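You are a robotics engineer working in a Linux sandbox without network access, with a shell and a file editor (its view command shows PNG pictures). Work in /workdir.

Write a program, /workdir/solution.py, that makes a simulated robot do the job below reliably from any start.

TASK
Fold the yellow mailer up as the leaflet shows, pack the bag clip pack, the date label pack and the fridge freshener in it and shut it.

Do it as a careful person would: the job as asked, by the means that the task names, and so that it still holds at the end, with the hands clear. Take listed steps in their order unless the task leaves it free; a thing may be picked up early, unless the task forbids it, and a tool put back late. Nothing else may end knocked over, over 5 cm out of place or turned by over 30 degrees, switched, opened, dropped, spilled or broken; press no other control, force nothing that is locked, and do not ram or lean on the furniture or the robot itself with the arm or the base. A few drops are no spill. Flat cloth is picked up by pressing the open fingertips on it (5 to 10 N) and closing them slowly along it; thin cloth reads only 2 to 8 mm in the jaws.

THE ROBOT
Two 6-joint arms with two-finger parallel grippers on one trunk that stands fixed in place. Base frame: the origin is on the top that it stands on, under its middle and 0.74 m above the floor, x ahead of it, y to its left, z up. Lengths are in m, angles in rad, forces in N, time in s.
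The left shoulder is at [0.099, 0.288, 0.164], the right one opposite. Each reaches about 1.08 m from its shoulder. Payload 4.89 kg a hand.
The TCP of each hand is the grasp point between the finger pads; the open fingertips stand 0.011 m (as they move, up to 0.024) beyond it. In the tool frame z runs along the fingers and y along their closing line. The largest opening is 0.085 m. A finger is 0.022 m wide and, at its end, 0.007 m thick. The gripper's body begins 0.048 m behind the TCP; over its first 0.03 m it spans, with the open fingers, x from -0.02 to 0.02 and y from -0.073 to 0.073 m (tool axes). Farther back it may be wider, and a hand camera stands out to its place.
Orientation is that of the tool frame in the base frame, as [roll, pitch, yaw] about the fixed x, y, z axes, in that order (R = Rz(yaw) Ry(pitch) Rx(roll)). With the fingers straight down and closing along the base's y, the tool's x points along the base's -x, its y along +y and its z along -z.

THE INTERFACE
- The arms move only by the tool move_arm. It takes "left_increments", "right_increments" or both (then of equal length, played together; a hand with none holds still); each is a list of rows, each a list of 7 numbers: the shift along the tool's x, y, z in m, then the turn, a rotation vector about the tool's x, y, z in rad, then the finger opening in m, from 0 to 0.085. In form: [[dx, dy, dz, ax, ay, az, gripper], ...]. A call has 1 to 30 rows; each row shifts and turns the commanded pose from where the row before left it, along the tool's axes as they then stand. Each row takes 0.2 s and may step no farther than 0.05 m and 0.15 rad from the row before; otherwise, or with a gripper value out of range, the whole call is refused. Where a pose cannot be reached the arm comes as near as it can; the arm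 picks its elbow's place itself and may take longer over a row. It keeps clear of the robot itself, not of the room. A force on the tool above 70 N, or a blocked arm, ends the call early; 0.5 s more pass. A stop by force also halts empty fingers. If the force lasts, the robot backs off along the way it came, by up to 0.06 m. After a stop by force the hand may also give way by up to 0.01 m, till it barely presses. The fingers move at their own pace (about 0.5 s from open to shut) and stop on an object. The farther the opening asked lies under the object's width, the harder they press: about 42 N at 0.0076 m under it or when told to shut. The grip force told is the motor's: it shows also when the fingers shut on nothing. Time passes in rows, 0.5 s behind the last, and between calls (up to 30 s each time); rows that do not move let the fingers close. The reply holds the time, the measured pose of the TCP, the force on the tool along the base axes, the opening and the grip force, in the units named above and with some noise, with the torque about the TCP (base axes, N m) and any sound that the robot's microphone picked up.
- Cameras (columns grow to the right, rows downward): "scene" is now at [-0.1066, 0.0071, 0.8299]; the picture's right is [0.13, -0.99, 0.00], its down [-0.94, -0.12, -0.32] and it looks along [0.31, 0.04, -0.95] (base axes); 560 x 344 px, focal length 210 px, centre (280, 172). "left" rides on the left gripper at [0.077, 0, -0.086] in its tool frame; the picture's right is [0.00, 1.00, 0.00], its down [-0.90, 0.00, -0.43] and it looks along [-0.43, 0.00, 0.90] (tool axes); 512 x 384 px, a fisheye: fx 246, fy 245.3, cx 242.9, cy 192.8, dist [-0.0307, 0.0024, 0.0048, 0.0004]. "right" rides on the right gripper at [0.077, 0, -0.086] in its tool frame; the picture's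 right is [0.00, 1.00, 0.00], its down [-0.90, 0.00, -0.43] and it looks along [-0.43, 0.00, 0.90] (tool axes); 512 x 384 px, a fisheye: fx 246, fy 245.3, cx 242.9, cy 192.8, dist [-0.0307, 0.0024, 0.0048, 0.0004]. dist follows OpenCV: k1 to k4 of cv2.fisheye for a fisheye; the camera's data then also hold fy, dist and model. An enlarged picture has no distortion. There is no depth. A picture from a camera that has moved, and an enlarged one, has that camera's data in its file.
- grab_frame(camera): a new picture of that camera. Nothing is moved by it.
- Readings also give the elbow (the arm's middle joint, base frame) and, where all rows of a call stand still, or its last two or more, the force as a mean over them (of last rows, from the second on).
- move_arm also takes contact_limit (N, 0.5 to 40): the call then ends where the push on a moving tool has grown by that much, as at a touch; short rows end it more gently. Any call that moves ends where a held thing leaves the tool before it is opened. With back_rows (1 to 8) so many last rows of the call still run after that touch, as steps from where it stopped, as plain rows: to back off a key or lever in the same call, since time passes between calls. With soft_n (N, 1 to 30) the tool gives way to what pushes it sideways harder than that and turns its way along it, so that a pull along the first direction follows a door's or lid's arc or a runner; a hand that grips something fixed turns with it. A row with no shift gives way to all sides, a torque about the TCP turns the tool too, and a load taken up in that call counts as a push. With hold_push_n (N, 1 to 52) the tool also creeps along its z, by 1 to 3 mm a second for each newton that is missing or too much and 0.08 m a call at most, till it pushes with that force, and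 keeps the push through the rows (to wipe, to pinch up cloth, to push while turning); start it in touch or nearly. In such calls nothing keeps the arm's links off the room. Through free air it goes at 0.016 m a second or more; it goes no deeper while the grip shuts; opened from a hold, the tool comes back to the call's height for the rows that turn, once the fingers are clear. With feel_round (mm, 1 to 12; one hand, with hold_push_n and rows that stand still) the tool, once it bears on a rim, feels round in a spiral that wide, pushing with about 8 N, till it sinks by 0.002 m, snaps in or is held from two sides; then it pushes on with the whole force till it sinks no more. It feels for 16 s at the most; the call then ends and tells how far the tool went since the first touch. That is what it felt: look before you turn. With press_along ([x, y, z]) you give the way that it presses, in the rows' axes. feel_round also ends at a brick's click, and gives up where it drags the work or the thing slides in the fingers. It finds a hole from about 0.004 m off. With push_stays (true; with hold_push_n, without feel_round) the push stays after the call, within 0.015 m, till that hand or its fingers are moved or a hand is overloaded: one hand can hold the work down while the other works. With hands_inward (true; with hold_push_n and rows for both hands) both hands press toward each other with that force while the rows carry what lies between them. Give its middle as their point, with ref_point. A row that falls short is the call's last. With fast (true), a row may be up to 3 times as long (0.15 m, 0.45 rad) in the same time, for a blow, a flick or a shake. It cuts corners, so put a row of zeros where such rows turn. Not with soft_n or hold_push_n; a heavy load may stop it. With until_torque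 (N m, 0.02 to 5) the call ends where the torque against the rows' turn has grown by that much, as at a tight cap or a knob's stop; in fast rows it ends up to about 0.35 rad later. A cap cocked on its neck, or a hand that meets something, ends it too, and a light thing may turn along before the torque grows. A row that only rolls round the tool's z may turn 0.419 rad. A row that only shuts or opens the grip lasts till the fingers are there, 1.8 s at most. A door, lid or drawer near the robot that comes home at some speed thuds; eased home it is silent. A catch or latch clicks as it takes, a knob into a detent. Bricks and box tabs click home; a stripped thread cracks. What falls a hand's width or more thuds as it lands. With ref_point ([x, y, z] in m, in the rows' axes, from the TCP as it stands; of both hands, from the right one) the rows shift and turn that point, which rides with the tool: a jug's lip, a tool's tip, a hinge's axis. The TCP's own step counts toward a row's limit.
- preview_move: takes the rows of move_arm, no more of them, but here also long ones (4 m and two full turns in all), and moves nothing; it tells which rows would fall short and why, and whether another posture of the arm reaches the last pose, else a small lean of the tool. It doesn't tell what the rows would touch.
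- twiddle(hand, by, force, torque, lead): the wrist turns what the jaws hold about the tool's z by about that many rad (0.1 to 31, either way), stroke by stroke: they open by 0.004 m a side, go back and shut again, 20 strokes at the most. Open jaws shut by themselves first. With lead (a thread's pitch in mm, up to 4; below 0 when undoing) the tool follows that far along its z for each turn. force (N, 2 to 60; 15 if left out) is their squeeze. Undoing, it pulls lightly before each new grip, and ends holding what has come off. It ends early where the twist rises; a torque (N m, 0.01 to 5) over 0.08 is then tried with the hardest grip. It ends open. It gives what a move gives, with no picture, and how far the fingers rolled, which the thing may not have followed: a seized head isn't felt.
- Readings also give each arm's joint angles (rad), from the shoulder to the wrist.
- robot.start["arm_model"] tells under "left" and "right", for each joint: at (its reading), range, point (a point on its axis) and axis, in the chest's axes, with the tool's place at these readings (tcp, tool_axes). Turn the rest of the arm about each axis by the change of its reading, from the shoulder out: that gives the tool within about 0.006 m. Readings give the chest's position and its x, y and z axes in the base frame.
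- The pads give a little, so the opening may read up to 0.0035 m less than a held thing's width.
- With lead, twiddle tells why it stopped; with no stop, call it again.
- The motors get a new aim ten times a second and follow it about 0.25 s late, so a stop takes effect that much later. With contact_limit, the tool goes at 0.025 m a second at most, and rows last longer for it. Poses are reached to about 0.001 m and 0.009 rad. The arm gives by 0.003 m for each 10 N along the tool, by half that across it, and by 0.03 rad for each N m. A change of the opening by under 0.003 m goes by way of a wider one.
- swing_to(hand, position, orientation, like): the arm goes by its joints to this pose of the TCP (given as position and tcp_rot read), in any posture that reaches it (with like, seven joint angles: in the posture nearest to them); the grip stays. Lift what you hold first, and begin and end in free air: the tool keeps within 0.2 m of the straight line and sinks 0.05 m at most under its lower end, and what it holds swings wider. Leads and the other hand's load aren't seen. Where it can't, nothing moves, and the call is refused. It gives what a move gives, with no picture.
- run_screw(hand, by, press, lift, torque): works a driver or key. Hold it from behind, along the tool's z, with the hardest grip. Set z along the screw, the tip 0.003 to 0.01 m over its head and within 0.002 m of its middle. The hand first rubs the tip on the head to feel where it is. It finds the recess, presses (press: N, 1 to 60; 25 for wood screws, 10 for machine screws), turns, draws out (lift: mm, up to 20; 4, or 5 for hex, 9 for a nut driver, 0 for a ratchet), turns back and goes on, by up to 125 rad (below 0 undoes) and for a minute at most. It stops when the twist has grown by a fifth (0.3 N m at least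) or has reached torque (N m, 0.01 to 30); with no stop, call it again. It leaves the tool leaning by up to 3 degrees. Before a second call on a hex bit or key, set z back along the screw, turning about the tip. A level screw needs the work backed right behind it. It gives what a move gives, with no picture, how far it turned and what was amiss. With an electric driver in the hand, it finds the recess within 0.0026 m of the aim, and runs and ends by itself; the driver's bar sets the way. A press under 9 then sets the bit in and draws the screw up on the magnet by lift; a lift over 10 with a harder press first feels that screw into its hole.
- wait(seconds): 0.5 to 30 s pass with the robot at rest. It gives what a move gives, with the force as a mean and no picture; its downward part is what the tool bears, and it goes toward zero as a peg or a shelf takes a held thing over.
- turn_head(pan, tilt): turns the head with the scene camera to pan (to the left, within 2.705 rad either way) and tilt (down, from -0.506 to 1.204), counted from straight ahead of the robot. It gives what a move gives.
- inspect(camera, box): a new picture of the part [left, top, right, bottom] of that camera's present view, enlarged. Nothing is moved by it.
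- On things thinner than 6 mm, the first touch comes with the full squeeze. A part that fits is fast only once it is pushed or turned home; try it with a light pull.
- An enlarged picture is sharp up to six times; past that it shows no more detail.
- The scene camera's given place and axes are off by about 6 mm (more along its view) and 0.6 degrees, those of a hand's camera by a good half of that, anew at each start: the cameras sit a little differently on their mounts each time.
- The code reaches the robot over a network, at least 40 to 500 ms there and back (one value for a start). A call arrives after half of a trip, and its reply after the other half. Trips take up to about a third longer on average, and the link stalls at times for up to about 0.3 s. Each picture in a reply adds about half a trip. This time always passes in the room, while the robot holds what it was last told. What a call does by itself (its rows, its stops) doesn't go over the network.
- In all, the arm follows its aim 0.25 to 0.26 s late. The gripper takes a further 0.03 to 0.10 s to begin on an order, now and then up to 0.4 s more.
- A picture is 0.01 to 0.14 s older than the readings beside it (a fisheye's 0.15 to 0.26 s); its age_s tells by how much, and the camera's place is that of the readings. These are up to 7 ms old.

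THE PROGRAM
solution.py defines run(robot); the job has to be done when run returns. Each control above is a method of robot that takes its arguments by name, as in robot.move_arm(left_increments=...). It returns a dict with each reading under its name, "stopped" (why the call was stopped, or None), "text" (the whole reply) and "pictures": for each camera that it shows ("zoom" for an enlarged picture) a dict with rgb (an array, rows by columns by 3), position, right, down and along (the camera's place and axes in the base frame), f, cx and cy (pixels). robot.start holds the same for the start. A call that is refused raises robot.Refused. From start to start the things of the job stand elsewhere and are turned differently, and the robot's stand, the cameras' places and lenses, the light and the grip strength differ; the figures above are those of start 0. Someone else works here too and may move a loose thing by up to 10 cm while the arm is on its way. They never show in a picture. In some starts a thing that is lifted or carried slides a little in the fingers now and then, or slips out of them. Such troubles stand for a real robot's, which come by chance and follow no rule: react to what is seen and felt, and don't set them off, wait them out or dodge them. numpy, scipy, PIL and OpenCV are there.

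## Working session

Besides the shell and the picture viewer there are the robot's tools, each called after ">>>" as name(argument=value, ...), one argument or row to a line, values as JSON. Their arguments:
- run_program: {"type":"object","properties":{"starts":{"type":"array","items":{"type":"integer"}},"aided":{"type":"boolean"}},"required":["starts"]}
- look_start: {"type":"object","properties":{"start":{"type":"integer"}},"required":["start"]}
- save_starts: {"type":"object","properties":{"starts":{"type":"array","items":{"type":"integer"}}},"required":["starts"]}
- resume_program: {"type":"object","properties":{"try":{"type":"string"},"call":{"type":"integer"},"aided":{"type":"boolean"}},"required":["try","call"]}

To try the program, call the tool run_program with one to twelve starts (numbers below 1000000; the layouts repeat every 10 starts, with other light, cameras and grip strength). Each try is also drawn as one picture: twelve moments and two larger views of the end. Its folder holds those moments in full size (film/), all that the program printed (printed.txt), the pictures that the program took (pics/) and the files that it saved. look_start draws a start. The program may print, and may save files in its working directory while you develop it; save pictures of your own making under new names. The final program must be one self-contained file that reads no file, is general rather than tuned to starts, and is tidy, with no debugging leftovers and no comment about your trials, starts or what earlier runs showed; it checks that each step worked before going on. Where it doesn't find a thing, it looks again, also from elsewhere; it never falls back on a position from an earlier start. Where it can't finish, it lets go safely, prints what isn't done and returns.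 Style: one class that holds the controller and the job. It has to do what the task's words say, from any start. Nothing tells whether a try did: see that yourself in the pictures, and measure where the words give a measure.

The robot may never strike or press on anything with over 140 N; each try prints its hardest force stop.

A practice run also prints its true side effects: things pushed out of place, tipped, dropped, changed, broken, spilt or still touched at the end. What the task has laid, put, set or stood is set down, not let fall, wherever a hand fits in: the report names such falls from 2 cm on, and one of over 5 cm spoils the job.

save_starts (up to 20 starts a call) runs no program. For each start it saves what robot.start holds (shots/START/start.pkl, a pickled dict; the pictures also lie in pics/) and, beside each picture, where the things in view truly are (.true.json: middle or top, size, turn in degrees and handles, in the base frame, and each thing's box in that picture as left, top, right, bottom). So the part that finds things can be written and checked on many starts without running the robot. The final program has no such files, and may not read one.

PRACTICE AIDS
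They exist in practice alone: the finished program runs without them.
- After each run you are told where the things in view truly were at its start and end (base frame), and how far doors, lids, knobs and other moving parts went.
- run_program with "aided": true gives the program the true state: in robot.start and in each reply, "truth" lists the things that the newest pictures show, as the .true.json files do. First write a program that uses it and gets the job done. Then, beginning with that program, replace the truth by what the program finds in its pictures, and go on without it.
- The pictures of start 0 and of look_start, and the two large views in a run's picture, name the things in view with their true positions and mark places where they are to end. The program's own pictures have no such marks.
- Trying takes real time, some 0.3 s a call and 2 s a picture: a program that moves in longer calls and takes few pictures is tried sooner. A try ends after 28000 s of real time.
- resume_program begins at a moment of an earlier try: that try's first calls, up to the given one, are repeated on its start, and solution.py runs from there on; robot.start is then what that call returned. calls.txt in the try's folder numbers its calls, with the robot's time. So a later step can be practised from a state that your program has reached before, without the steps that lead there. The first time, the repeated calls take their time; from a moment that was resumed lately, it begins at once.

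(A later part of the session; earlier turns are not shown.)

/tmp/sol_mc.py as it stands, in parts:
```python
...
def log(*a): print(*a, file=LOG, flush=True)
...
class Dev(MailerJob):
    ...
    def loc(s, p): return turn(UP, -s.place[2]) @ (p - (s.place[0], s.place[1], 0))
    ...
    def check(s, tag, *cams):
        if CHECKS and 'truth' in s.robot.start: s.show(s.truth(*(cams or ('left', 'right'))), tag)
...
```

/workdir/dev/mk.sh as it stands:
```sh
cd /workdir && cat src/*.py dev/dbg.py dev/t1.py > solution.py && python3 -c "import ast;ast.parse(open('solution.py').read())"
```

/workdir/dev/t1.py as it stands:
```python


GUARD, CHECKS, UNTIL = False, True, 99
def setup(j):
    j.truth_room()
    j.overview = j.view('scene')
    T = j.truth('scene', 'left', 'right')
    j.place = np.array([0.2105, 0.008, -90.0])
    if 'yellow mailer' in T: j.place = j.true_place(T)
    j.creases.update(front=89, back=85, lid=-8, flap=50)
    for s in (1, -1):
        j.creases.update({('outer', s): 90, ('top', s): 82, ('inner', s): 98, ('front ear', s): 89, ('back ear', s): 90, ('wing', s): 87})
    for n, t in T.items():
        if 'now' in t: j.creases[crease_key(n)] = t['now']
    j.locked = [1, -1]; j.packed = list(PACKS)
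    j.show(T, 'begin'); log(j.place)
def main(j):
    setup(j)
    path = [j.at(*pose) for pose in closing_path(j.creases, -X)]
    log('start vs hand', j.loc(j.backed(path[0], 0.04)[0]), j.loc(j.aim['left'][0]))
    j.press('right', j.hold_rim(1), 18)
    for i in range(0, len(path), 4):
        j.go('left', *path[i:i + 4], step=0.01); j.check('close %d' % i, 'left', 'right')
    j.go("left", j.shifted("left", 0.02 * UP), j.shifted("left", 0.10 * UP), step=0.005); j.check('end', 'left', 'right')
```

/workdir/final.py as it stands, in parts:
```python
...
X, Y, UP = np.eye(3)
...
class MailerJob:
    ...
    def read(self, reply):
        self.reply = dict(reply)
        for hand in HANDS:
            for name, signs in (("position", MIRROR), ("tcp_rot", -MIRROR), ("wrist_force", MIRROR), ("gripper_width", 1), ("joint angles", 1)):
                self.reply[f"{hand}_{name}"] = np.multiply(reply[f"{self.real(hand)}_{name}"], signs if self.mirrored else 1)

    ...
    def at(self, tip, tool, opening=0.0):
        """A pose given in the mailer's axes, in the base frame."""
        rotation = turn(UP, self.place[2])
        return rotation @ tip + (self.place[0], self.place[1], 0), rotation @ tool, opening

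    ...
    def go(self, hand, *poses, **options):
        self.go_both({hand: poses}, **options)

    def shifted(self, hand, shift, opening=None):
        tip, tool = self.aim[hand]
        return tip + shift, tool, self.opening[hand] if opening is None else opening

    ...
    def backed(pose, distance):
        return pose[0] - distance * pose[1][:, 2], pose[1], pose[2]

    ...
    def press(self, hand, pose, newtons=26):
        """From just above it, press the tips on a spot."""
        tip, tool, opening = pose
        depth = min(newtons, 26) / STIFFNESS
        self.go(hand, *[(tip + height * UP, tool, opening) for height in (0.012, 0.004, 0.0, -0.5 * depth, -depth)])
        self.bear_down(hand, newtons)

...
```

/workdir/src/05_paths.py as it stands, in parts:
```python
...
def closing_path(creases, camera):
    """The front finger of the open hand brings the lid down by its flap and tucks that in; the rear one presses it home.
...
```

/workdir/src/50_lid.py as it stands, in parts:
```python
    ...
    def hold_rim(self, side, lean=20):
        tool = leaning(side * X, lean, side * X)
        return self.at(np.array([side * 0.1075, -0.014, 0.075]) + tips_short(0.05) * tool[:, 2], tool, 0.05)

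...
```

```bash
cd /workdir && python3 - <<'EOF'
s=open('dev/t1.py').read()
s=s[:s.index('def main(j):')]+'''def main(j):
    setup(j)
    j.creases['flap'] = 59
    path = [j.at(*pose) for pose in closing_path(j.creases, -X)]
    log('start vs hand', j.loc(j.backed(path[0], 0.04)[0]), j.loc(j.aim['left'][0]))
    j.press('right', j.hold_rim(1), 18)
    j.go('left', *path, path[-1], step=0.01); j.check('closed', 'left', 'right')
    j.go("left", j.shifted("left", 0.02 * UP), j.shifted("left", 0.10 * UP), step=0.005); j.check('end', 'left', 'right')
'''
open('dev/t1.py','w').write(s)
EOF
sh dev/mk.sh
```

```text
(no output)
```

>>> resume_program(
  try="097_start98797",
  call=601,
  aided=true,
)

```text
start 98797: the program ran to its end; ended at 967 s after 14 calls; force stops 1, the hardest at 74 N; side effects: kit box lid is still touched; kit box flap is still touched; kit box right roll is still touched; picture: runs/100_start98797/film.png
truly, at the start (base frame, m): yellow mailer middle [0.038, -0.175, 0.002], turned -93.0 degrees; bag clip pack middle [0.198, 0.066, 0.009], turned -108.0 degrees; yellow mailer inside top [0.042, -0.175, 0.003], turned -93.0 degrees; date label pack middle [0.177, 0.257, 0.008], turned 135.0 degrees; fridge freshener middle [-0.013, -0.657, 0.009], turned -106.0 degrees; mailer leaflet middle [0.343, -0.623, 0.133], turned -104.0 degrees; yellow mailer tuck flap middle [0.309, -0.191, 0.002], turned to -0.0 degrees (shut 90.0, open 0.0); yellow mailer right lid wing middle [0.214, -0.305, 0.002], turned to 0.0 degrees (shut 90.0, open 0.0); yellow mailer left lid wing middle [0.228, -0.067, 0.002], turned to 0.0 degrees (shut 90.0, open 0.0); yellow mailer lid middle [0.222, -0.186, 0.002], turned to -0.0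 degrees (shut 90.0, open 0.0); yellow mailer right back ear middle [0.122, -0.305, 0.002], turned to 0.0 degrees (shut 90.0, open 0.0); yellow mailer left back ear middle [0.137, -0.055, 0.002], turned to 0.0 degrees (shut 90.0, open 0.0)
truly, at the end (base frame, m): yellow mailer right wall top middle [0.204, -0.09, 0.075], turned to 80.0 degrees (shut 90.0, open 0.0); yellow mailer right lid wing middle [0.2, -0.083, 0.081], turned to 88.8 degrees (shut 90.0, open 0.0); yellow mailer tuck flap middle [0.143, 0.004, 0.104], turned to 93.7 degrees (shut 90.0, open 0.0); yellow mailer lid middle [0.204, 0.011, 0.104], turned to 57.6 degrees (shut 90.0, open 0.0); yellow mailer right outer wall middle [0.205, -0.093, 0.038], turned to 89.8 degrees (shut 90.0, open 0.0); yellow mailer right front ear middle [0.169, -0.093, 0.04], turned to 90.3 degrees (shut 90.0, open 0.0); yellow mailer front wall middle [0.134, 0.004, 0.037], turned to 82.6 degrees (shut 90.0, open 0.0); yellow mailer left lid wing middle [0.181, 0.101, 0.081], turned to 88.7 degrees (shut 90.0, open 0.0); yellow mailer left wall top middle [0.185, 0.109, 0.075], turned to 81.7 degrees (shut 90.0, open 0.0); yellow mailer back wall middle [0.251, 0.015, 0.038], turned to 90.1 degrees (shut 90.0, open 0.0); yellow mailer left outer wall middle [0.184, 0.113, 0.038], turned to 89.7 degrees (shut 90.0, open 0.0)
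truly, parts that move: yellow mailer tuck flap turns from 90 (shut) to 0 (open) degrees: -0 at the start, -0 to 106.3 on the way, 93.7 at the end; yellow mailer right lid wing turns from 90 (shut) to 0 (open) degrees: 0 at the start, 0 to 88.8 on the way, 88.8 at the end; yellow mailer left lid wing turns from 90 (shut) to 0 (open) degrees: 0 at the start, 0 to 88.7 on the way, 88.7 at the end; yellow mailer lid turns from 90 (shut) to 0 (open) degrees: -0 at the start, -7.3 to 57.6 on the way, 57.6 at the end; yellow mailer right back ear turns from 90 (shut) to 0 (open) degrees: 0 at the start, 0 to 89.6 on the way, 89.5 at the end; yellow mailer left back ear turns from 90 (shut) to 0 (open) degrees: 0 at the start, 0 to 0 on the way, 0 at the end; yellow mailer right wall top turns from 90 (shut) to 0 (open) degrees: 80.3 at the start, 80 to 80.3 on the way, 80 at the end; yellow mailer right inner wall turns from 90 (shut) to 0 (open) degrees: 99.1 at the start, 99.1 to 99.4 on the way, 99.4 at the end
FAIL Failed('a move was stopped: stopped in row 7 (left hand): the force on the tool passed its limit at 74 N (the readings are from after the stop); the commanded pose is now the measured one')
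```

```bash
cd /workdir && sed 's/ [RL]\(top\|out\|inn\|fe\|be\)=[-0-9]*//g' runs/100_start98797/log.txt | cut -c1-210
```

```text
  TRUTH begin M[0. 0. 2.]/-90.0/t0 flap=49 Rwin=89 lid=-7 front=90 Lwin=88 back=83
[  0.21    0.007 -90.   ]
start vs hand [-0.      0.1119  0.2152] [0.0001 0.113  0.2145]
949.9 press r [106 -14  71] e [-0.9 -0.   3.6] F [1 1 6] w50.9/2N  
950.7 bear_down r [106 -14  71] e [-0.9 -0.3  6.9] F [ 0  0 16] w51.5/4N  
962.0 bear_down r [105 -15  70] e [-0.2  0.2  4.3] F [ 0  0 11] w51.4/2N H[ 0 -2  7] 
962.8 bear_down r [105 -15  70] e [-0.5  0.3  5.6] F [ 2 -3 16] w51.3/3N H[-2 -1  7] 
   (going on)
964.6 bear_down r [105 -15  70] e [ 0.1 -0.3  4.3] F [ 1  0 12] w51.3/3N H[-1  0  7] 
965.3 bear_down r [105 -15  70] e [-0.1 -0.1  5.2] F [ 1 -1 16] w51.4/4N H[-1  0  6] 
   (going on)
967.2 main l [  0 -47 107] e [-0.1 13.5 40.8] F [1 1 9] w47.2/6N H[2 0 6] 7 (left hand): the force on the tool passed its limit at 74 N (the readings are from after the stop); the commanded pose is now the meas
967.2 main l [  0 -47 107] e [-0.1 13.5 40.8] F [1 1 9] w47.2/6N H[2 0 6] 7 (left hand): the force on the tool passed i
967.2 main l [  0 -47 107] e [-0.1 13.5 40.8] F [1 1 9] w47.2/6N H[2 0 6] 7 (left hand): the force on the tool passed i
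FAIL Failed('a move was stopped: stopped in row 7 (left hand): the force on the tool passed its limit at 74 N (the readings are from after the stop); the commanded pose is now the measured one') [('main', 2388)
```

```bash
cd /workdir && python3 - <<'EOF'
s=open('dev/t1.py').read()
s=s[:s.index('def main(j):')]+'''def main(j):
    setup(j)
    j.creases['flap'] = 59
    path = [j.at(*pose) for pose in closing_path(j.creases, -X)]
    j.press('right', j.hold_rim(1), 18)
    for a, b in ((0, 12), (12, 16), (16, 20), (20, 24), (24, 28)):
        j.go('left', *path[a:b], step=0.01); j.check('close %d' % b, 'left', 'right')
'''
open('dev/t1.py','w').write(s)
EOF
sh dev/mk.sh; grep -n "def tips_short" -A6 src/*.py
```

```text
src/00_head.py:139:def tips_short(opening):
src/00_head.py-140-    """How far the tips stand back from their shut place as the jaws open."""
src/00_head.py-141-    return 0.0567 - np.sqrt(0.057 ** 2 - (opening / 2 - 0.006) ** 2)
src/00_head.py-142-
src/00_head.py-143-
src/00_head.py-144-def joints_for(hand, tip, tool):
src/00_head.py-145-    """The six joint angles for a pose, elbow up, or None."""
```

>>> resume_program(
  try="097_start98797",
  call=601,
  aided=true,
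)

```text
start 98797: the program ran to its end; ended at 962 s after 21 calls; force stops 0; side effects: kit box lid is still touched; kit box flap is still touched; kit box right roll is still touched; picture: runs/101_start98797/film.png
truly, at the start (base frame, m): yellow mailer middle [0.038, -0.175, 0.002], turned -93.0 degrees; bag clip pack middle [0.198, 0.066, 0.009], turned -108.0 degrees; yellow mailer inside top [0.042, -0.175, 0.003], turned -93.0 degrees; date label pack middle [0.177, 0.257, 0.008], turned 135.0 degrees; fridge freshener middle [-0.013, -0.657, 0.009], turned -106.0 degrees; mailer leaflet middle [0.343, -0.623, 0.133], turned -104.0 degrees; yellow mailer tuck flap middle [0.309, -0.191, 0.002], turned to -0.0 degrees (shut 90.0, open 0.0); yellow mailer right lid wing middle [0.214, -0.305, 0.002], turned to 0.0 degrees (shut 90.0, open 0.0); yellow mailer left lid wing middle [0.228, -0.067, 0.002], turned to 0.0 degrees (shut 90.0, open 0.0); yellow mailer lid middle [0.222, -0.186, 0.002], turned to -0.0 degrees (shut 90.0, open 0.0); yellow mailer right back ear middle [0.122, -0.305, 0.002], turned to 0.0 degrees (shut 90.0, open 0.0); yellow mailer left back ear middle [0.137, -0.055, 0.002], turned to 0.0 degrees (shut 90.0, open 0.0)
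truly, at the end (base frame, m): yellow mailer middle [0.211, 0.007, 0.002], turned -90.0 degrees; yellow mailer right lid wing middle [0.208, -0.085, 0.086], turned to 88.8 degrees (shut 90.0, open 0.0); yellow mailer tuck flap middle [0.169, 0.007, 0.11], turned to 107.9 degrees (shut 90.0, open 0.0); yellow mailer right wall top middle [0.211, -0.093, 0.075], turned to 80.3 degrees (shut 90.0, open 0.0); yellow mailer lid middle [0.224, 0.007, 0.108], turned to 53.2 degrees (shut 90.0, open 0.0); yellow mailer right outer wall middle [0.211, -0.096, 0.038], turned to 89.7 degrees (shut 90.0, open 0.0); yellow mailer front wall middle [0.154, 0.007, 0.038], turned to 89.8 degrees (shut 90.0, open 0.0); yellow mailer left lid wing middle [0.207, 0.1, 0.086], turned to 88.5 degrees (shut 90.0, open 0.0); yellow mailer left wall top middle [0.21, 0.107, 0.075], turned to 82.3 degrees (shut 90.0, open 0.0); yellow mailer back wall middle [0.267, 0.008, 0.038], turned to 89.6 degrees (shut 90.0, open 0.0); yellow mailer left inner wall middle [0.21, 0.104, 0.04], turned to 97.1 degrees (shut 90.0, open 0.0); yellow mailer left front ear middle [0.179, 0.107, 0.037], turned to 89.5 degrees (shut 90.0, open 0.0); yellow mailer left outer wall middle [0.21, 0.111, 0.038], turned to 89.7 degrees (shut 90.0, open 0.0)
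truly, parts that move: yellow mailer tuck flap turns from 90 (shut) to 0 (open) degrees: -0 at the start, -0 to 109.4 on the way, 107.9 at the end; yellow mailer right lid wing turns from 90 (shut) to 0 (open) degrees: 0 at the start, 0 to 88.8 on the way, 88.8 at the end; yellow mailer left lid wing turns from 90 (shut) to 0 (open) degrees: 0 at the start, 0 to 88.5 on the way, 88.5 at the end; yellow mailer lid turns from 90 (shut) to 0 (open) degrees: -0 at the start, -7.3 to 53.2 on the way, 53.2 at the end; yellow mailer right back ear turns from 90 (shut) to 0 (open) degrees: 0 at the start, 0 to 89.5 on the way, 89.5 at the end; yellow mailer left back ear turns from 90 (shut) to 0 (open) degrees: 0 at the start, 0 to 0 on the way, 0 at the end; yellow mailer right wall top turns from 90 (shut) to 0 (open) degrees: 80.3 at the start, 80.3 to 80.3 on the way, 80.3 at the end; yellow mailer right inner wall turns from 90 (shut) to 0 (open) degrees: 99.1 at the start, 99.1 to 99.1 on the way, 99.1 at the end
```

```bash
cd /workdir && sed 's/ [RL]\(top\|out\|inn\|fe\|be\)=[-0-9]*//g' runs/101_start98797/log.txt | cut -c1-210; python3 - <<'EOF'
import glob,cv2,numpy as np
rows=[]
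for r,sl in (('099',slice(3,8)),('101',slice(1,6))):
    q=sorted(glob.glob('runs/%s_start98797/pics/*_left.png'%r),key=lambda p:int(p.split('/')[-1].split('_')[0]))
    print(r,[p.split('/')[-1] for p in q])
    q=q[-5:] if r=='101' else q[-11:-6]
    rows.append(np.hstack([cv2.resize(cv2.imread(p)[100:384,80:420],(340,284)) for p in q]))
cv2.imwrite('pics/a.png',np.vstack(rows))
EOF
```

```text
  TRUTH begin M[0. 0. 2.]/-90.0/t0 flap=49 Rwin=89 lid=-7 front=90 Lwin=88 back=83
[  0.21    0.007 -90.   ]
949.9 press r [105 -14  71] e [-1.  -0.   3.8] F [1 1 6] w50.9/2N  
950.7 bear_down r [106 -14  71] e [-1.  -0.2  6.9] F [ 0  0 16] w51.5/4N  
954.5 main l [ -2  13 168] e [-2.4  0.8  4. ] F [ 0 -1  4] w45.4 H[ 0  0 17] 
  TRUTH close 12 M[0. 0. 2.]/-90.0/t0 flap=72 Rwin=89 lid=27 Lwin=88 front=90 back=87
956.0 main l [ -2  -4 142] e [-1.7 -2.7  5.3] F [ 0 -3  5] w45.4/3N H[ 0  0 16] 
  TRUTH close 16 M[0. 0. 2.]/-90.0/t0 Rwin=89 flap=94 lid=41 Lwin=88 front=90 back=88
957.8 main l [ -1  -8 126] e [-1.5 -1.5  5.5] F [-1 -3  4] w45.4/2N H[ 0  0 15] 
  TRUTH close 20 M[0. 0. 2.]/-90.0/t0 Rwin=89 flap=109 lid=48 Lwin=88 front=90 back=88
959.9 main l [ -2 -16 117] e [-1.9 -1.9  3.5] F [ 0 -2  2] w44.4 H[ 1 -1 16] 
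  TRUTH close 24 M[0. 1. 2.]/-90.0/t0 Rwin=89 flap=109 lid=48 Lwin=88 front=90 back=89
961.5 main l [ -2 -20 109] e [-2.2  0.   3.5] F [1 0 2] w45.1/4N H[ 0  0 15] 
  TRUTH close 28 M[0. 1. 2.]/-90.0/t0 Rwin=89 flap=108 lid=53 front=90 Lwin=88 back=90
099 ['655_left.png', '661_left.png', '664_left.png', '667_left.png', '670_left.png', '673_left.png', '676_left.png', '679_left.png', '685_left.png', '688_left.png', '691_left.png', '694_left.png', '697_left.png', '700_left.png']
101 ['656_left.png', '661_left.png', '664_left.png', '667_left.png', '670_left.png', '673_left.png']
```

View /workdir/pics/a.png

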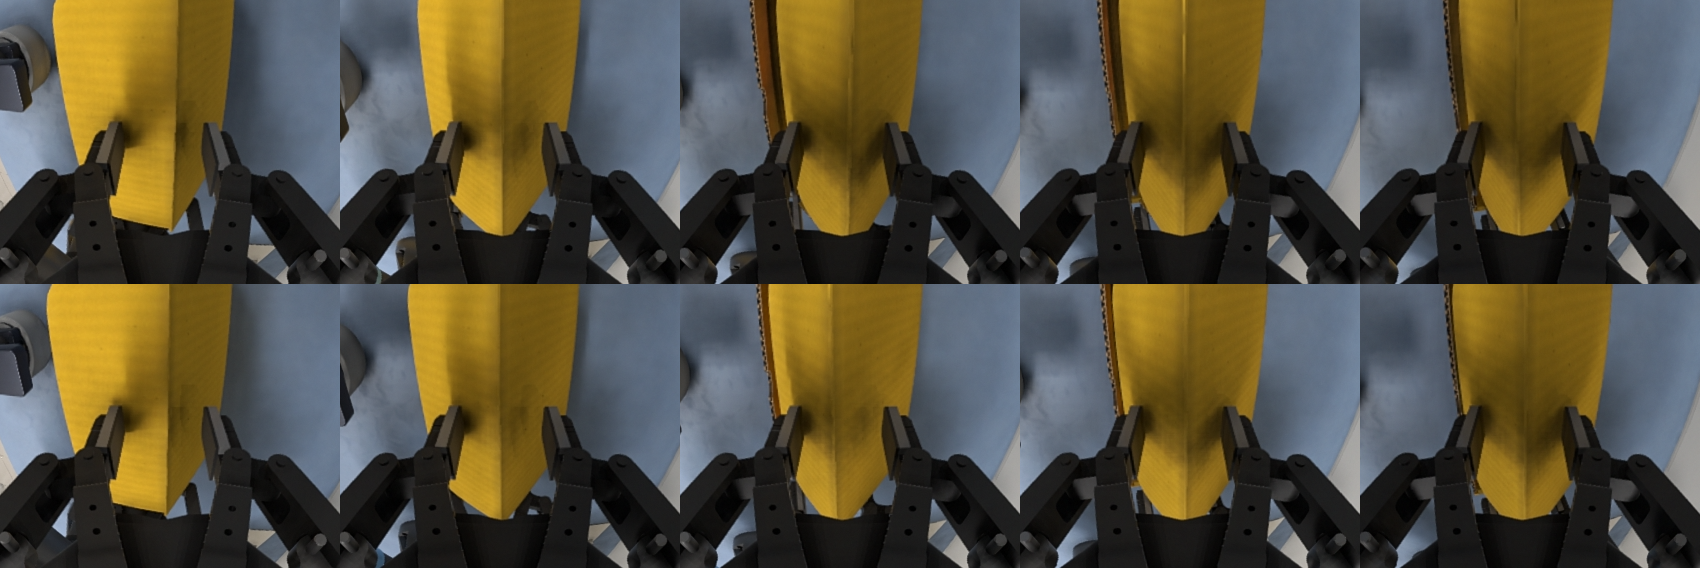

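```bash
cd /workdir && cat src/50_lid.py && cat src/10_motion.py
```

```text
    # ---- Packing ----

    def bring_to_middle(self, aside=0.0):
        """A near wall keeps the box close to the mast. aside: how far it then stands to the left, for a wrist to pass the mast."""
        nearer = np.clip(0.615 - self.walls[1], 0, 0.04)
        self.bring_to(FOR_LID + (-nearer, aside * (nearer > 0.01), 0), 0.02)

    def in_mailer(self, hand, name, top):
        """Whether the camera of a hand above the mailer shows this pack in it."""
        inside = placed(grid(np.linspace(-0.085, 0.085, 35), np.linspace(-0.05, 0.05, 21), [top]), self.place)
        return (kinds_at(self.view(hand), inside) == PACK_COLOURS[name]).mean() > 0.02

    def pack_in(self, name):
        """Lay a pack in the middle of the box, on those that lie there."""
        self.bring_to_middle()
        height = CARD + sum(PACKS[other][2] for other in self.packed)
        if name not in self.packs:
            self.find_packs()
        if not self.grasps(name, self.packs[name]):
            self.put_aside(pack_points(name, self.packs[name]))
        options = self.grasps(name, self.packs[name])
        self.expect(options, f"no hand gets round the {name}")
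        hand, style = options[0]
        if not self.take(hand, name, style):
            self.find_packs()
            raise Failed(f"the {name} was not taken up")

        def pose_in_box():
            middle = self.at(0.005 * Y, np.eye(3))[0]
            turns = (-90 * style[0],) if PACKS[name][0] < 0.09 else (0, 180)
            return max((self.grasp_pose(name, (*middle[:2], self.place[2] + angle), style, height) for angle in turns),
                       key=lambda pose: self.room_at(hand, [pose])[0])

        for _ in range(3):
            pose, before = pose_in_box(), self.place
            self.make_way(hand, self.room_at(hand, [pose, self.backed(pose, 0.1)])[1])
            self.expect(self.carry(hand, name, pose[0] + (0.10 - height) * UP, pose[1]), f"the {name} has slipped out")
            found = self.fit_place(self.mailer_views())
            self.place = found.place if found.share > 0.45 else before
            if np.abs((self.place - before) / (0.006, 0.006, 4)).max() < 1:
                break
        laid = self.set_down(hand, name, pose, 0.012, 0.11 - height)
        self.expect(laid or self.in_mailer(hand, name, height + PACKS[name][2]), f"the {name} is not in the mailer")
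        self.packed.append(name)

    # ---- Shutting ----

    def hold_rim(self, side, lean=20):
        tool = leaning(side * X, lean, side * X)
        return self.at(np.array([side * 0.1075, -0.014, 0.075]) + tips_short(0.05) * tool[:, 2], tool, 0.05)

    def fold_wing(self, side):
        hand = HANDS[side > 0]
        path = [self.at(*pose) for pose in wing_path(side, self.creases, 165)]
        self.hold_and_approach(OTHER[hand], self.hold_rim(-side), self.backed(path[0], 0.05))
        self.loose = ("lid", ("wing", side))
        self.go(hand, *path, path[-1], step=0.014)
        self.check("wing", hand)
        self.go(hand, *path[-3:11:-2], self.backed(path[12], 0.06), step=0.02)
        self.creases["wing", side] = 90
        self.locate()
        self.expect(self.creases["wing", side] > 83, "a wing of the lid does not stay in")

    def fold_flap(self):
        path = [self.at(*pose) for pose in flap_path(self.creases, X)]
        self.hold_and_approach("right", self.hold_rim(1), self.backed((*path[0][:2], 0.06), 0.06), 18)
        self.loose = ("flap",)
        self.go("left", (*path[0][:2], 0.06), (*path[0][:2], 0.04), step=0.02)
        self.squeeze("left", CARD)
        self.go("left", *path[1:], path[-1], step=0.01)
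        self.check("flap", "left")
        self.go("left", *path[-2:7:-1])
        self.go("left", self.shifted("left", 0, 0.05))
        self.go("left", self.backed(self.shifted("left", 0), 0.06))
        self.creases["flap"] = 52
        self.locate()
        self.expect(self.creases["flap"] > 46, "the tuck flap does not stay bent")

    def lower_lid(self):
        path = [self.at(*pose) for pose in closing_path(self.creases, -X)]
        self.hold_and_approach("right", self.hold_rim(1), self.backed(path[0], 0.04), 18)
        self.loose = ("lid", "flap")
        self.go("left", *path, path[-1], step=0.01)
        self.check("closing", "left")
        self.go("left", self.shifted("left", 0.02 * UP), self.shifted("left", 0.10 * UP), step=0.005)
        self.release("right", 0.1)
        self.creases.update(back=90, lid=90, flap=88)
        self.locate()

    def press_lid(self):
        """Push a lid home that has come up a little, with its flap still inside."""
        tool, rises = leaning(-X, 10, -X), np.linspace(lid_rise(self.creases) + 12, -2, 20)
        path = [self.on_top(outer_face(with_rise(self.creases, rise), "lid", 0, FLAP - 0.02)[0], tool) for rise in rises]
        self.make_way("left")
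        self.travel("left", self.backed(path[0], 0.04))
        self.loose = ("lid", "flap")
        self.go("left", *path, path[-1], step=0.01)
        self.go("left", self.shifted("left", 0.02 * UP), self.shifted("left", 0.10 * UP), step=0.005)
        self.creases.update(back=90, lid=90, flap=88)
        self.locate()

    def press_front(self):
        """Push a front wall upright that leans out from under the shut lid; the friction of its ears keeps it there."""
        tool = leaning(Y, -12, -X)
        path = [self.at(*pad_at(np.array([0.03, -HALF_Y - gap, 0.062]), -Y, tool, 0.08)) for gap in (0.02, 0.008, 0.0, -0.004)]
        self.hold_and_approach("right", self.hold_rim(1), self.backed(path[0], 0.05), 18)
        self.loose = ("front",)
        self.go("left", *path, path[-1], step=0.005)
        self.check("front", "left")
        self.go("left", path[0], self.backed(path[0], 0.1), step=0.01)
        self.release("right", 0.1)
        self.creases["front"] = 88
        self.locate()
        self.expect(self.creases["front"] > 85, "the front wall does not stay upright")

    def open_lid(self):
        """Push a half shut lid open again by the edge of its flap."""
        tool, start, path = leaning(Y, 5, -X), lid_rise(self.creases), []
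        for rise in np.linspace(start, 135, 18):
            shape = with_rise({**self.creases, "flap": np.interp(rise, (start, 135), (self.creases["flap"], 100))}, rise)
            path.append(self.at(outer_face(shape, "flap", 0, FLAP_END)[0] - 0.014 * Y + 0.022 * tool[:, 2], tool))
        first = (path[0][0] - 0.01 * turn(UP, self.place[2]) @ Y, *path[0][1:])
        self.hold_and_approach("right", self.hold_rim(1), self.backed(first, 0.06))
        self.loose = ("lid", "flap")
        self.go("left", first, *path, path[-1], step=0.015)
        self.check("opened", "left")
        self.go("left", *path[-2:3:-1], self.backed(path[4], 0.09))
        self.creases.update(back=85, lid=5, flap=58)
        self.locate(trust=0.02)
        self.expect(lid_rise(self.creases) > 75, "the lid does not stay open")

    def shut(self):
        """Wings and tuck flap bent, then the lid lowered with them inside."""
        def tucked():
            return lid_rise(self.creases) < 30 and self.creases["flap"] > 75

        self.locate()
        if not tucked():
            if lid_rise(self.creases) < 75:
                self.open_lid()
            for side in (1, -1):
                if self.creases["wing", side] < 83:
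                    self.bring_to_middle()
                    self.fold_wing(side)
            self.bring_to_middle(aside=0.07)
            if self.creases["flap"] < 46:
                self.fold_flap()
            self.lower_lid()
        if tucked() and lid_rise(self.creases) > 9:
            self.press_lid()
        if tucked() and self.creases["front"] < 86:
            self.press_front()
        self.expect(tucked() and lid_rise(self.creases) < 11, "the lid does not stay shut")


class MailerJob:
    """The controller of both arms, and the job."""

    def __init__(self, robot):
        self.robot = robot
        self.mirrored = False
        self.begin(robot.start)
        self.random = np.random.default_rng(0)
        self.place = np.zeros(3)
        self.creases = dict(FLAT)
        self.packs = {}
        self.carried = self.taken = None
        self.clicks = 0
        self.dead_ends = []
        self.room = np.zeros((0, 3))
        self.table = (-0.2, 0.6, -0.8, 0.8)
        self.walls = (-1.0, 2.0)
        self.packed = []
        self.locked = []
        self.loose = ()
        self.calibrated = False
        self.overview = None
        self.mounts = {camera: np.zeros(6) for camera in ("scene", *HANDS)}
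        self.mount_doubts = {"scene": np.array([0.006, 0.006, 0.012, 0.6, 0.6, 0.6]),
                             **dict.fromkeys(HANDS, np.repeat([0.0035, 0.35], 3))}

    @staticmethod
    def expect(condition, trouble):
        if not condition:
            raise Failed(trouble)

    # ---- The robot, seen directly or in the mirror ----

    def begin(self, reply):
        self.read(reply)
        self.aim = {hand: self.measured(hand) for hand in HANDS}
        self.opening = {hand: min(0.085, self.reply[hand + "_gripper_width"]) for hand in HANDS}

    def real(self, name):
        """The robot's own name for a hand or a camera."""
        return OTHER.get(name, name) if self.mirrored else name

    def read(self, reply):
        self.reply = dict(reply)
        for hand in HANDS:
            for name, signs in (("position", MIRROR), ("tcp_rot", -MIRROR), ("wrist_force", MIRROR), ("gripper_width", 1), ("joint angles", 1)):
                self.reply[f"{hand}_{name}"] = np.multiply(reply[f"{self.real(hand)}_{name}"], signs if self.mirrored else 1)

    def send(self, rows, options):
        signs = MIRROR if self.mirrored else np.ones(3)
        given = {self.real(hand) + "_increments": (own * np.r_[signs, signs * signs[1], 1]).tolist() for hand, own in rows.items()}
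        given.update({name: (value * signs).tolist() if name == "press_along" else value for name, value in options.items()})
        self.read(self.robot.move_arm(**given))

    def picture(self, camera, box):
        if box is None:
            picture = self.robot.grab_frame(camera=self.real(camera))["pictures"][self.real(camera)]
        else:
            picture = self.robot.inspect(camera=self.real(camera), box=box)["pictures"]["zoom"]
        return {**picture, **{name: picture[name] * MIRROR for name in ("position", "right", "down", "along") if self.mirrored}}

    # ---- Moving ----

    def measured(self, hand):
        tool = Rotation.from_euler("xyz", self.reply[hand + "_tcp_rot"]).as_matrix()
        return np.array(self.reply[hand + "_position"]) + TIP * tool[:, 2], tool

    def force(self, hand):
        return np.array(self.reply[hand + "_wrist_force"])

    def at(self, tip, tool, opening=0.0):
        """A pose given in the mailer's axes, in the base frame."""
        rotation = turn(UP, self.place[2])
        return rotation @ tip + (self.place[0], self.place[1], 0), rotation @ tool, opening

    def rows(self, hand, poses, step):
        """The rows of move_arm that lead through these poses, each with the number of the pose that it leads to."""
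        (tip, tool), rows = self.aim[hand], []
        for number, (goal, goal_tool, opening) in enumerate(poses):
            spin = Rotation.from_matrix(tool.T @ goal_tool).as_rotvec()
            count = int(max(np.linalg.norm(goal - tip) / step, np.linalg.norm(spin) / 0.145)) + 1
            shift, roll = (goal - tip) / count, Rotation.from_rotvec(spin / count).as_matrix()
            for _ in range(count):
                rows.append([*(tool.T @ shift + TIP * (UP - roll[:, 2])), *(spin / count), opening, number])
                tool = tool @ roll
            tip, tool = goal, goal_tool
        return rows

    def move(self, paths, step=0.045, goes_on=3, **options):
        """Lead one hand or both through their poses. Returns why the move ended early, if it did."""
        rows = {hand: self.rows(hand, poses, step) for hand, poses in paths.items()}
        pressing = {hand: self.force(hand)[2] for hand in HANDS if hand not in paths and self.force(hand)[2] > 15}
        count = max(len(own) for own in rows.values())
        for own in rows.values():
            own += [[0.0] * 6 + own[-1][6:]] * (count - len(own))
        trouble, first = None, 0
        for first in range(0, count, 30):
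            self.send({hand: np.array(own[first:first + 30])[:, :7] for hand, own in rows.items()}, options)
            self.clicks += self.reply["text"].partition("heard:")[2].partition("\n")[0].count("click")
            trouble = self.reply["stopped"] or ("out of reach" if "out of reach" in self.reply["text"] else None)
            if trouble:
                break
        for hand, poses in paths.items():
            self.aim[hand], self.opening[hand] = poses[-1][:2], poses[-1][2]
            if trouble or "hold_push_n" in options or np.linalg.norm(self.force(hand)) < 1.8:
                self.take_aim(hand)
        if trouble and len(paths) == 1:
            self.take_aim(OTHER[hand])
        if trouble and "held thing left" in trouble and goes_on and not self.carried:
            # Card that springs off the fingers stops the arms as a lost load would.
            row = min(count - 1, first + int(re.search(r"row (\d+)", trouble + " row 1")[1]) - 1)
            for hand, newtons in pressing.items():
                self.bear_down(hand, newtons)
            return self.move({hand: poses[rows[hand][row][7]:] for hand, poses in paths.items()}, step, goes_on - 1, **options)
        if not trouble and not options and goes_on and max(np.linalg.norm(self.aim[hand][0] - poses[-1][0]) for hand, poses in paths.items()) > 0.004:
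            return self.move({hand: poses[-1:] for hand, poses in paths.items()}, step, 0)
        return trouble

    def take_aim(self, hand):
        """Work out where the arm is told to be from where it is and what it bears."""
        (tip, tool), force = self.measured(hand), self.force(hand)
        if np.linalg.norm(force) > 2.5:
            tip = tip - 0.00015 * (force + tool[:, 2] * (force @ tool[:, 2]))
        self.aim[hand] = (tip, tool)

    def go_both(self, paths, **options):
        trouble = self.move(paths, **options)
        if trouble:
            raise Failed(f"a move was stopped: {trouble}")

    def go(self, hand, *poses, **options):
        self.go_both({hand: poses}, **options)

    def shifted(self, hand, shift, opening=None):
        tip, tool = self.aim[hand]
        return tip + shift, tool, self.opening[hand] if opening is None else opening

    # ---- Finding a free way ----

    def mailer_points(self):
        return np.concatenate([PANEL_POINTS[name] @ rotation.T + shift
                               for name, (rotation, shift) in panel_frames(self.place, self.creases).items()])

    def obstacles(self):
        """Points on the mailer where it stands up from the table, and on the packs."""
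        points = self.mailer_points()
        return np.concatenate([points[points[:, 2] > 0.006], *[pack_points(*pack) for pack in self.packs.items()]])

    def arm(self, hand, pose=None):
        """The capsules of an arm, at a pose or where it is now."""
        if pose is None:
            return arm_at(hand, np.delete(self.reply[hand + "_joint angles"], 2), self.opening[hand])[2]
        q = joints_for(hand, *pose[:2])
        self.expect(q is not None, f"the {self.real(hand)} hand cannot reach its place")
        return arm_at(hand, q, pose[2])[2]

    def wall_gap(self, capsules):
        ahead = np.array(capsules[:2])[..., 0]
        return (np.minimum(ahead - self.walls[0], self.walls[1] - ahead) - capsules[2]).min()

    def clearances(self, hand, q, opening, other, points=()):
        """Room to spare: in the joints, to the arm itself, the mast, the other arm, the leaflet, the walls, the points and the table."""
        if q is None:
            return np.full(8, -1.0)
        arm = arm_at(hand, q, opening, self.carried == hand)[2]
        moving = (arm[0][1:], arm[1][1:], arm[2][1:] - 0.012 * (np.arange(12) == 0))
        reach = UPPER * np.sin(q[1]) + FORE * np.sin(q[1] + q[2]) + WRIST_2 * np.cos(q[1] + q[2] - q[3])
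        return np.array([min(0.2 * (np.minimum(q - JOINT_LOW, JOINT_HIGH - q).min() - 0.05), reach - 0.09),
                         (capsule_gaps(arm, arm) - SELF_MARGIN).min(), capsule_gaps(arm, MAST).min(),
                         (capsule_gaps(arm, other) - OTHER_MARGIN).min(), point_gap(moving, self.room), self.wall_gap(moving),
                         point_gap(moving, points), (np.minimum(moving[0][:, 2], moving[1][:, 2]) - moving[2]).min()])

    def room_for(self, hand, poses, other=None):
        """The least room that an arm has on these poses, not counting the mailer, the packs and the table."""
        other = other or self.arm(OTHER[hand])
        joints = [joints_for(hand, tip, tool) for tip, tool, _ in poses]
        if any(q is None for q in joints) or np.abs(np.diff(joints + joints[-1:], axis=0)).max() > 2.5:
            return -1.0
        return min(self.clearances(hand, q, pose[2], other)[:6].min() for q, pose in zip(joints, poses))

    def plan(self, hand, pose):
        """Joint angles that lead to a pose without touching anything, if need be by a narrower margin."""
        start, goal = joints_for(hand, *self.aim[hand]), joints_for(hand, *pose[:2])
        if start is None or goal is None:
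            raise NoWay(f"the {self.real(hand)} hand cannot reach its place")
        for caution in (1.0, 0.5):
            way = self.free_way(hand, start, goal, max(pose[2], self.opening[hand]), caution)
            if way:
                return way
        self.dead_ends.append((hand, pose[0]))
        raise NoWay(f"there is no free way for the {self.real(hand)} hand")

    def free_way(self, hand, start, goal, opening, caution):
        scene = (opening, self.arm(OTHER[hand]), self.obstacles())
        wanted = caution * np.array([0.0, 0.006, 0.025, 0.03, 0.04, 0.025, 0.025, 0.035])
        ends = [(q, np.minimum(self.clearances(hand, q, *scene) - 0.002, wanted)) for q in (start, goal)]
        known = {}

        def free(q):
            needed = np.min([least + 0.12 * caution ** 2 * max(0, joint_distance(q, end) - 0.03) for end, least in ends] + [wanted], axis=0)
            return np.all(self.clearances(hand, q, *scene) >= needed)

        def joined(a, b):
            key, count = (*a, *b), int(joint_distance(a, b) / 0.015) + 1
            if key not in known:
                known[key] = free(b) and all(free(a + (b - a) * (i + 1) / count) for i in self.random.permutation(count - 1))
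            return known[key]

        def raised(q, height, upright):
            tip, tool, _ = arm_at(hand, q)
            if upright:
                tip, tool = tip - 0.1 * tool[:, 2] * (1, 1, 0), axes(-UP, tool[:, 0] - tool[2, 0] * np.sign(tool[2, 2]) * tool[:, 2])
            higher = joints_for(hand, np.array([tip[0], tip[1], max(height, tip[2])]), tool)
            return q if higher is None or abs(higher[5] - q[5]) > 1.5 else higher

        over = [[start, raised(start, height, first), raised(goal, height, second), goal]
                for height in (0.12, 0.2, 0.3, 0.38) for first in (False, True) for second in (False, True)]
        for x, y, z in ((0.30, 0.22, 0.33), (0.36, 0.33, 0.33)):
            aside = joints_for(hand, np.array([x, y if hand == "left" else -y, z]), axes(-UP, -X))
            aside[5] = (start[5] + goal[5]) / 2
            over += [[start, raised(start, first, False), aside, raised(goal, second, False), goal]
                     for first in (0.12, 0.25) for second in (0.12, 0.25)]
        for radius, z in ((0.29, 0.2), (0.25, 0.42)):
            drawn_in = joints_for("right", SHOULDER * (1, 1, 0) + (radius, 0, z), axes(-UP, -X))
            over += [[start, raised(start, height, False), *[np.r_[q[0], drawn_in[1:5], q[5]] for q in (start, goal)],
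                      raised(goal, height, False), goal] for height in (0.12, 0.25)]
        for way in [[start, goal]] + sorted(over, key=way_length):
            if all(joined(a, b) for a, b in zip(way, way[1:])):
                return self.shortened(way, joined)
        ways = [way for way in (self.search(hand, start, goal, joined) for _ in range(3)) if way]
        return min((self.shortened(way, joined) for way in ways), key=way_length, default=None)

    def search(self, hand, start, goal, joined):
        """Grow two trees of free ways till they meet."""
        trees = [[[start]], [[goal]]]
        for attempt in range(300):
            own, other = trees[attempt % 2], trees[1 - attempt % 2]
            kind, near = self.random.random(), own[self.random.integers(len(own))][-1]
            if kind < 0.3:
                sample = joints_for(hand, self.random.uniform((0.2, -0.5, 0.15), (0.45, 0.5, 0.5)), axes(-UP, -X))
                if sample is not None:
                    sample[5] = start[5] + (goal[5] - start[5]) * self.random.random()
            elif kind < 0.7:
                tip, tool, _ = arm_at(hand, near)
                sample = joints_for(hand, tip + self.random.normal((0, 0, 0.08), 0.05), tool)
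            else:
                sample = start + (goal - start) * self.random.random(6) + self.random.normal(0, 0.4, 6)
            if sample is None:
                continue
            branch = min(own, key=lambda way: joint_distance(way[-1], sample))
            if joined(branch[-1], sample):
                own.append(branch + [sample])
                for twig in sorted(other, key=lambda way: joint_distance(way[-1], sample))[:2]:
                    if joined(sample, twig[-1]):
                        return (own[-1] + twig[::-1])[::-1 if attempt % 2 else 1]
        return None

    def shortened(self, way, joined):
        for _ in range(20 * (len(way) > 2)):
            i, j = sorted(self.random.integers(len(way) - 1, size=2))
            a, b = (way[k] + (way[k + 1] - way[k]) * self.random.random() for k in (i, j))
            if i < j and joined(a, b):
                way = way[:i + 1] + [a, b] + way[j + 1:]
        return way

    def travel(self, hand, pose):
        """Go to a pose through free air, and ease into it."""
        way = self.plan(hand, pose)
        dense = np.concatenate([np.linspace(a, b, int(np.abs(b - a).max() / 0.02) + 1, endpoint=False)
                                for a, b in zip(way, way[1:])] + [way[-1:]])
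        places = [arm_at(hand, q)[:2] for q in dense]
        cost = np.cumsum([0] + [max(np.linalg.norm(b[0] - a[0]) / 0.036,
                                    Rotation.from_matrix(a[1].T @ b[1]).magnitude() / 0.115)
                                for a, b in zip(places, places[1:])])
        marks = [*np.arange(0.5, cost[-1] - 0.9, 1.0), max(0, cost[-1] - 0.6), max(0, cost[-1] - 0.15)]
        poses = [(*places[i], pose[2]) for i in np.searchsorted(cost, marks)]
        self.go(hand, *poses, pose, pose)

    def make_way(self, hand, wait=None):
        """Send the other hand to where it waits."""
        wait = wait or self.rest_poses(OTHER[hand])[0]
        if np.linalg.norm(wait[0] - self.aim[OTHER[hand]][0]) > 0.02:
            if capsule_gaps(self.arm(OTHER[hand], wait), self.arm(hand)).min() < 0.03:
                self.travel(hand, self.rest_poses(hand)[0])
            self.travel(OTHER[hand], wait)

    def approach(self, poses):
        """Bring both hands to their poses, the one first whose place is free."""
        def gap(hand):
            return capsule_gaps(self.arm(hand, poses[hand]), self.arm(OTHER[hand])).min()

        first = max(HANDS, key=gap)
        if gap(first) < 0.03:
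            self.make_way(first)
        for hand in (first, OTHER[first]):
            self.travel(hand, poses[hand])
```

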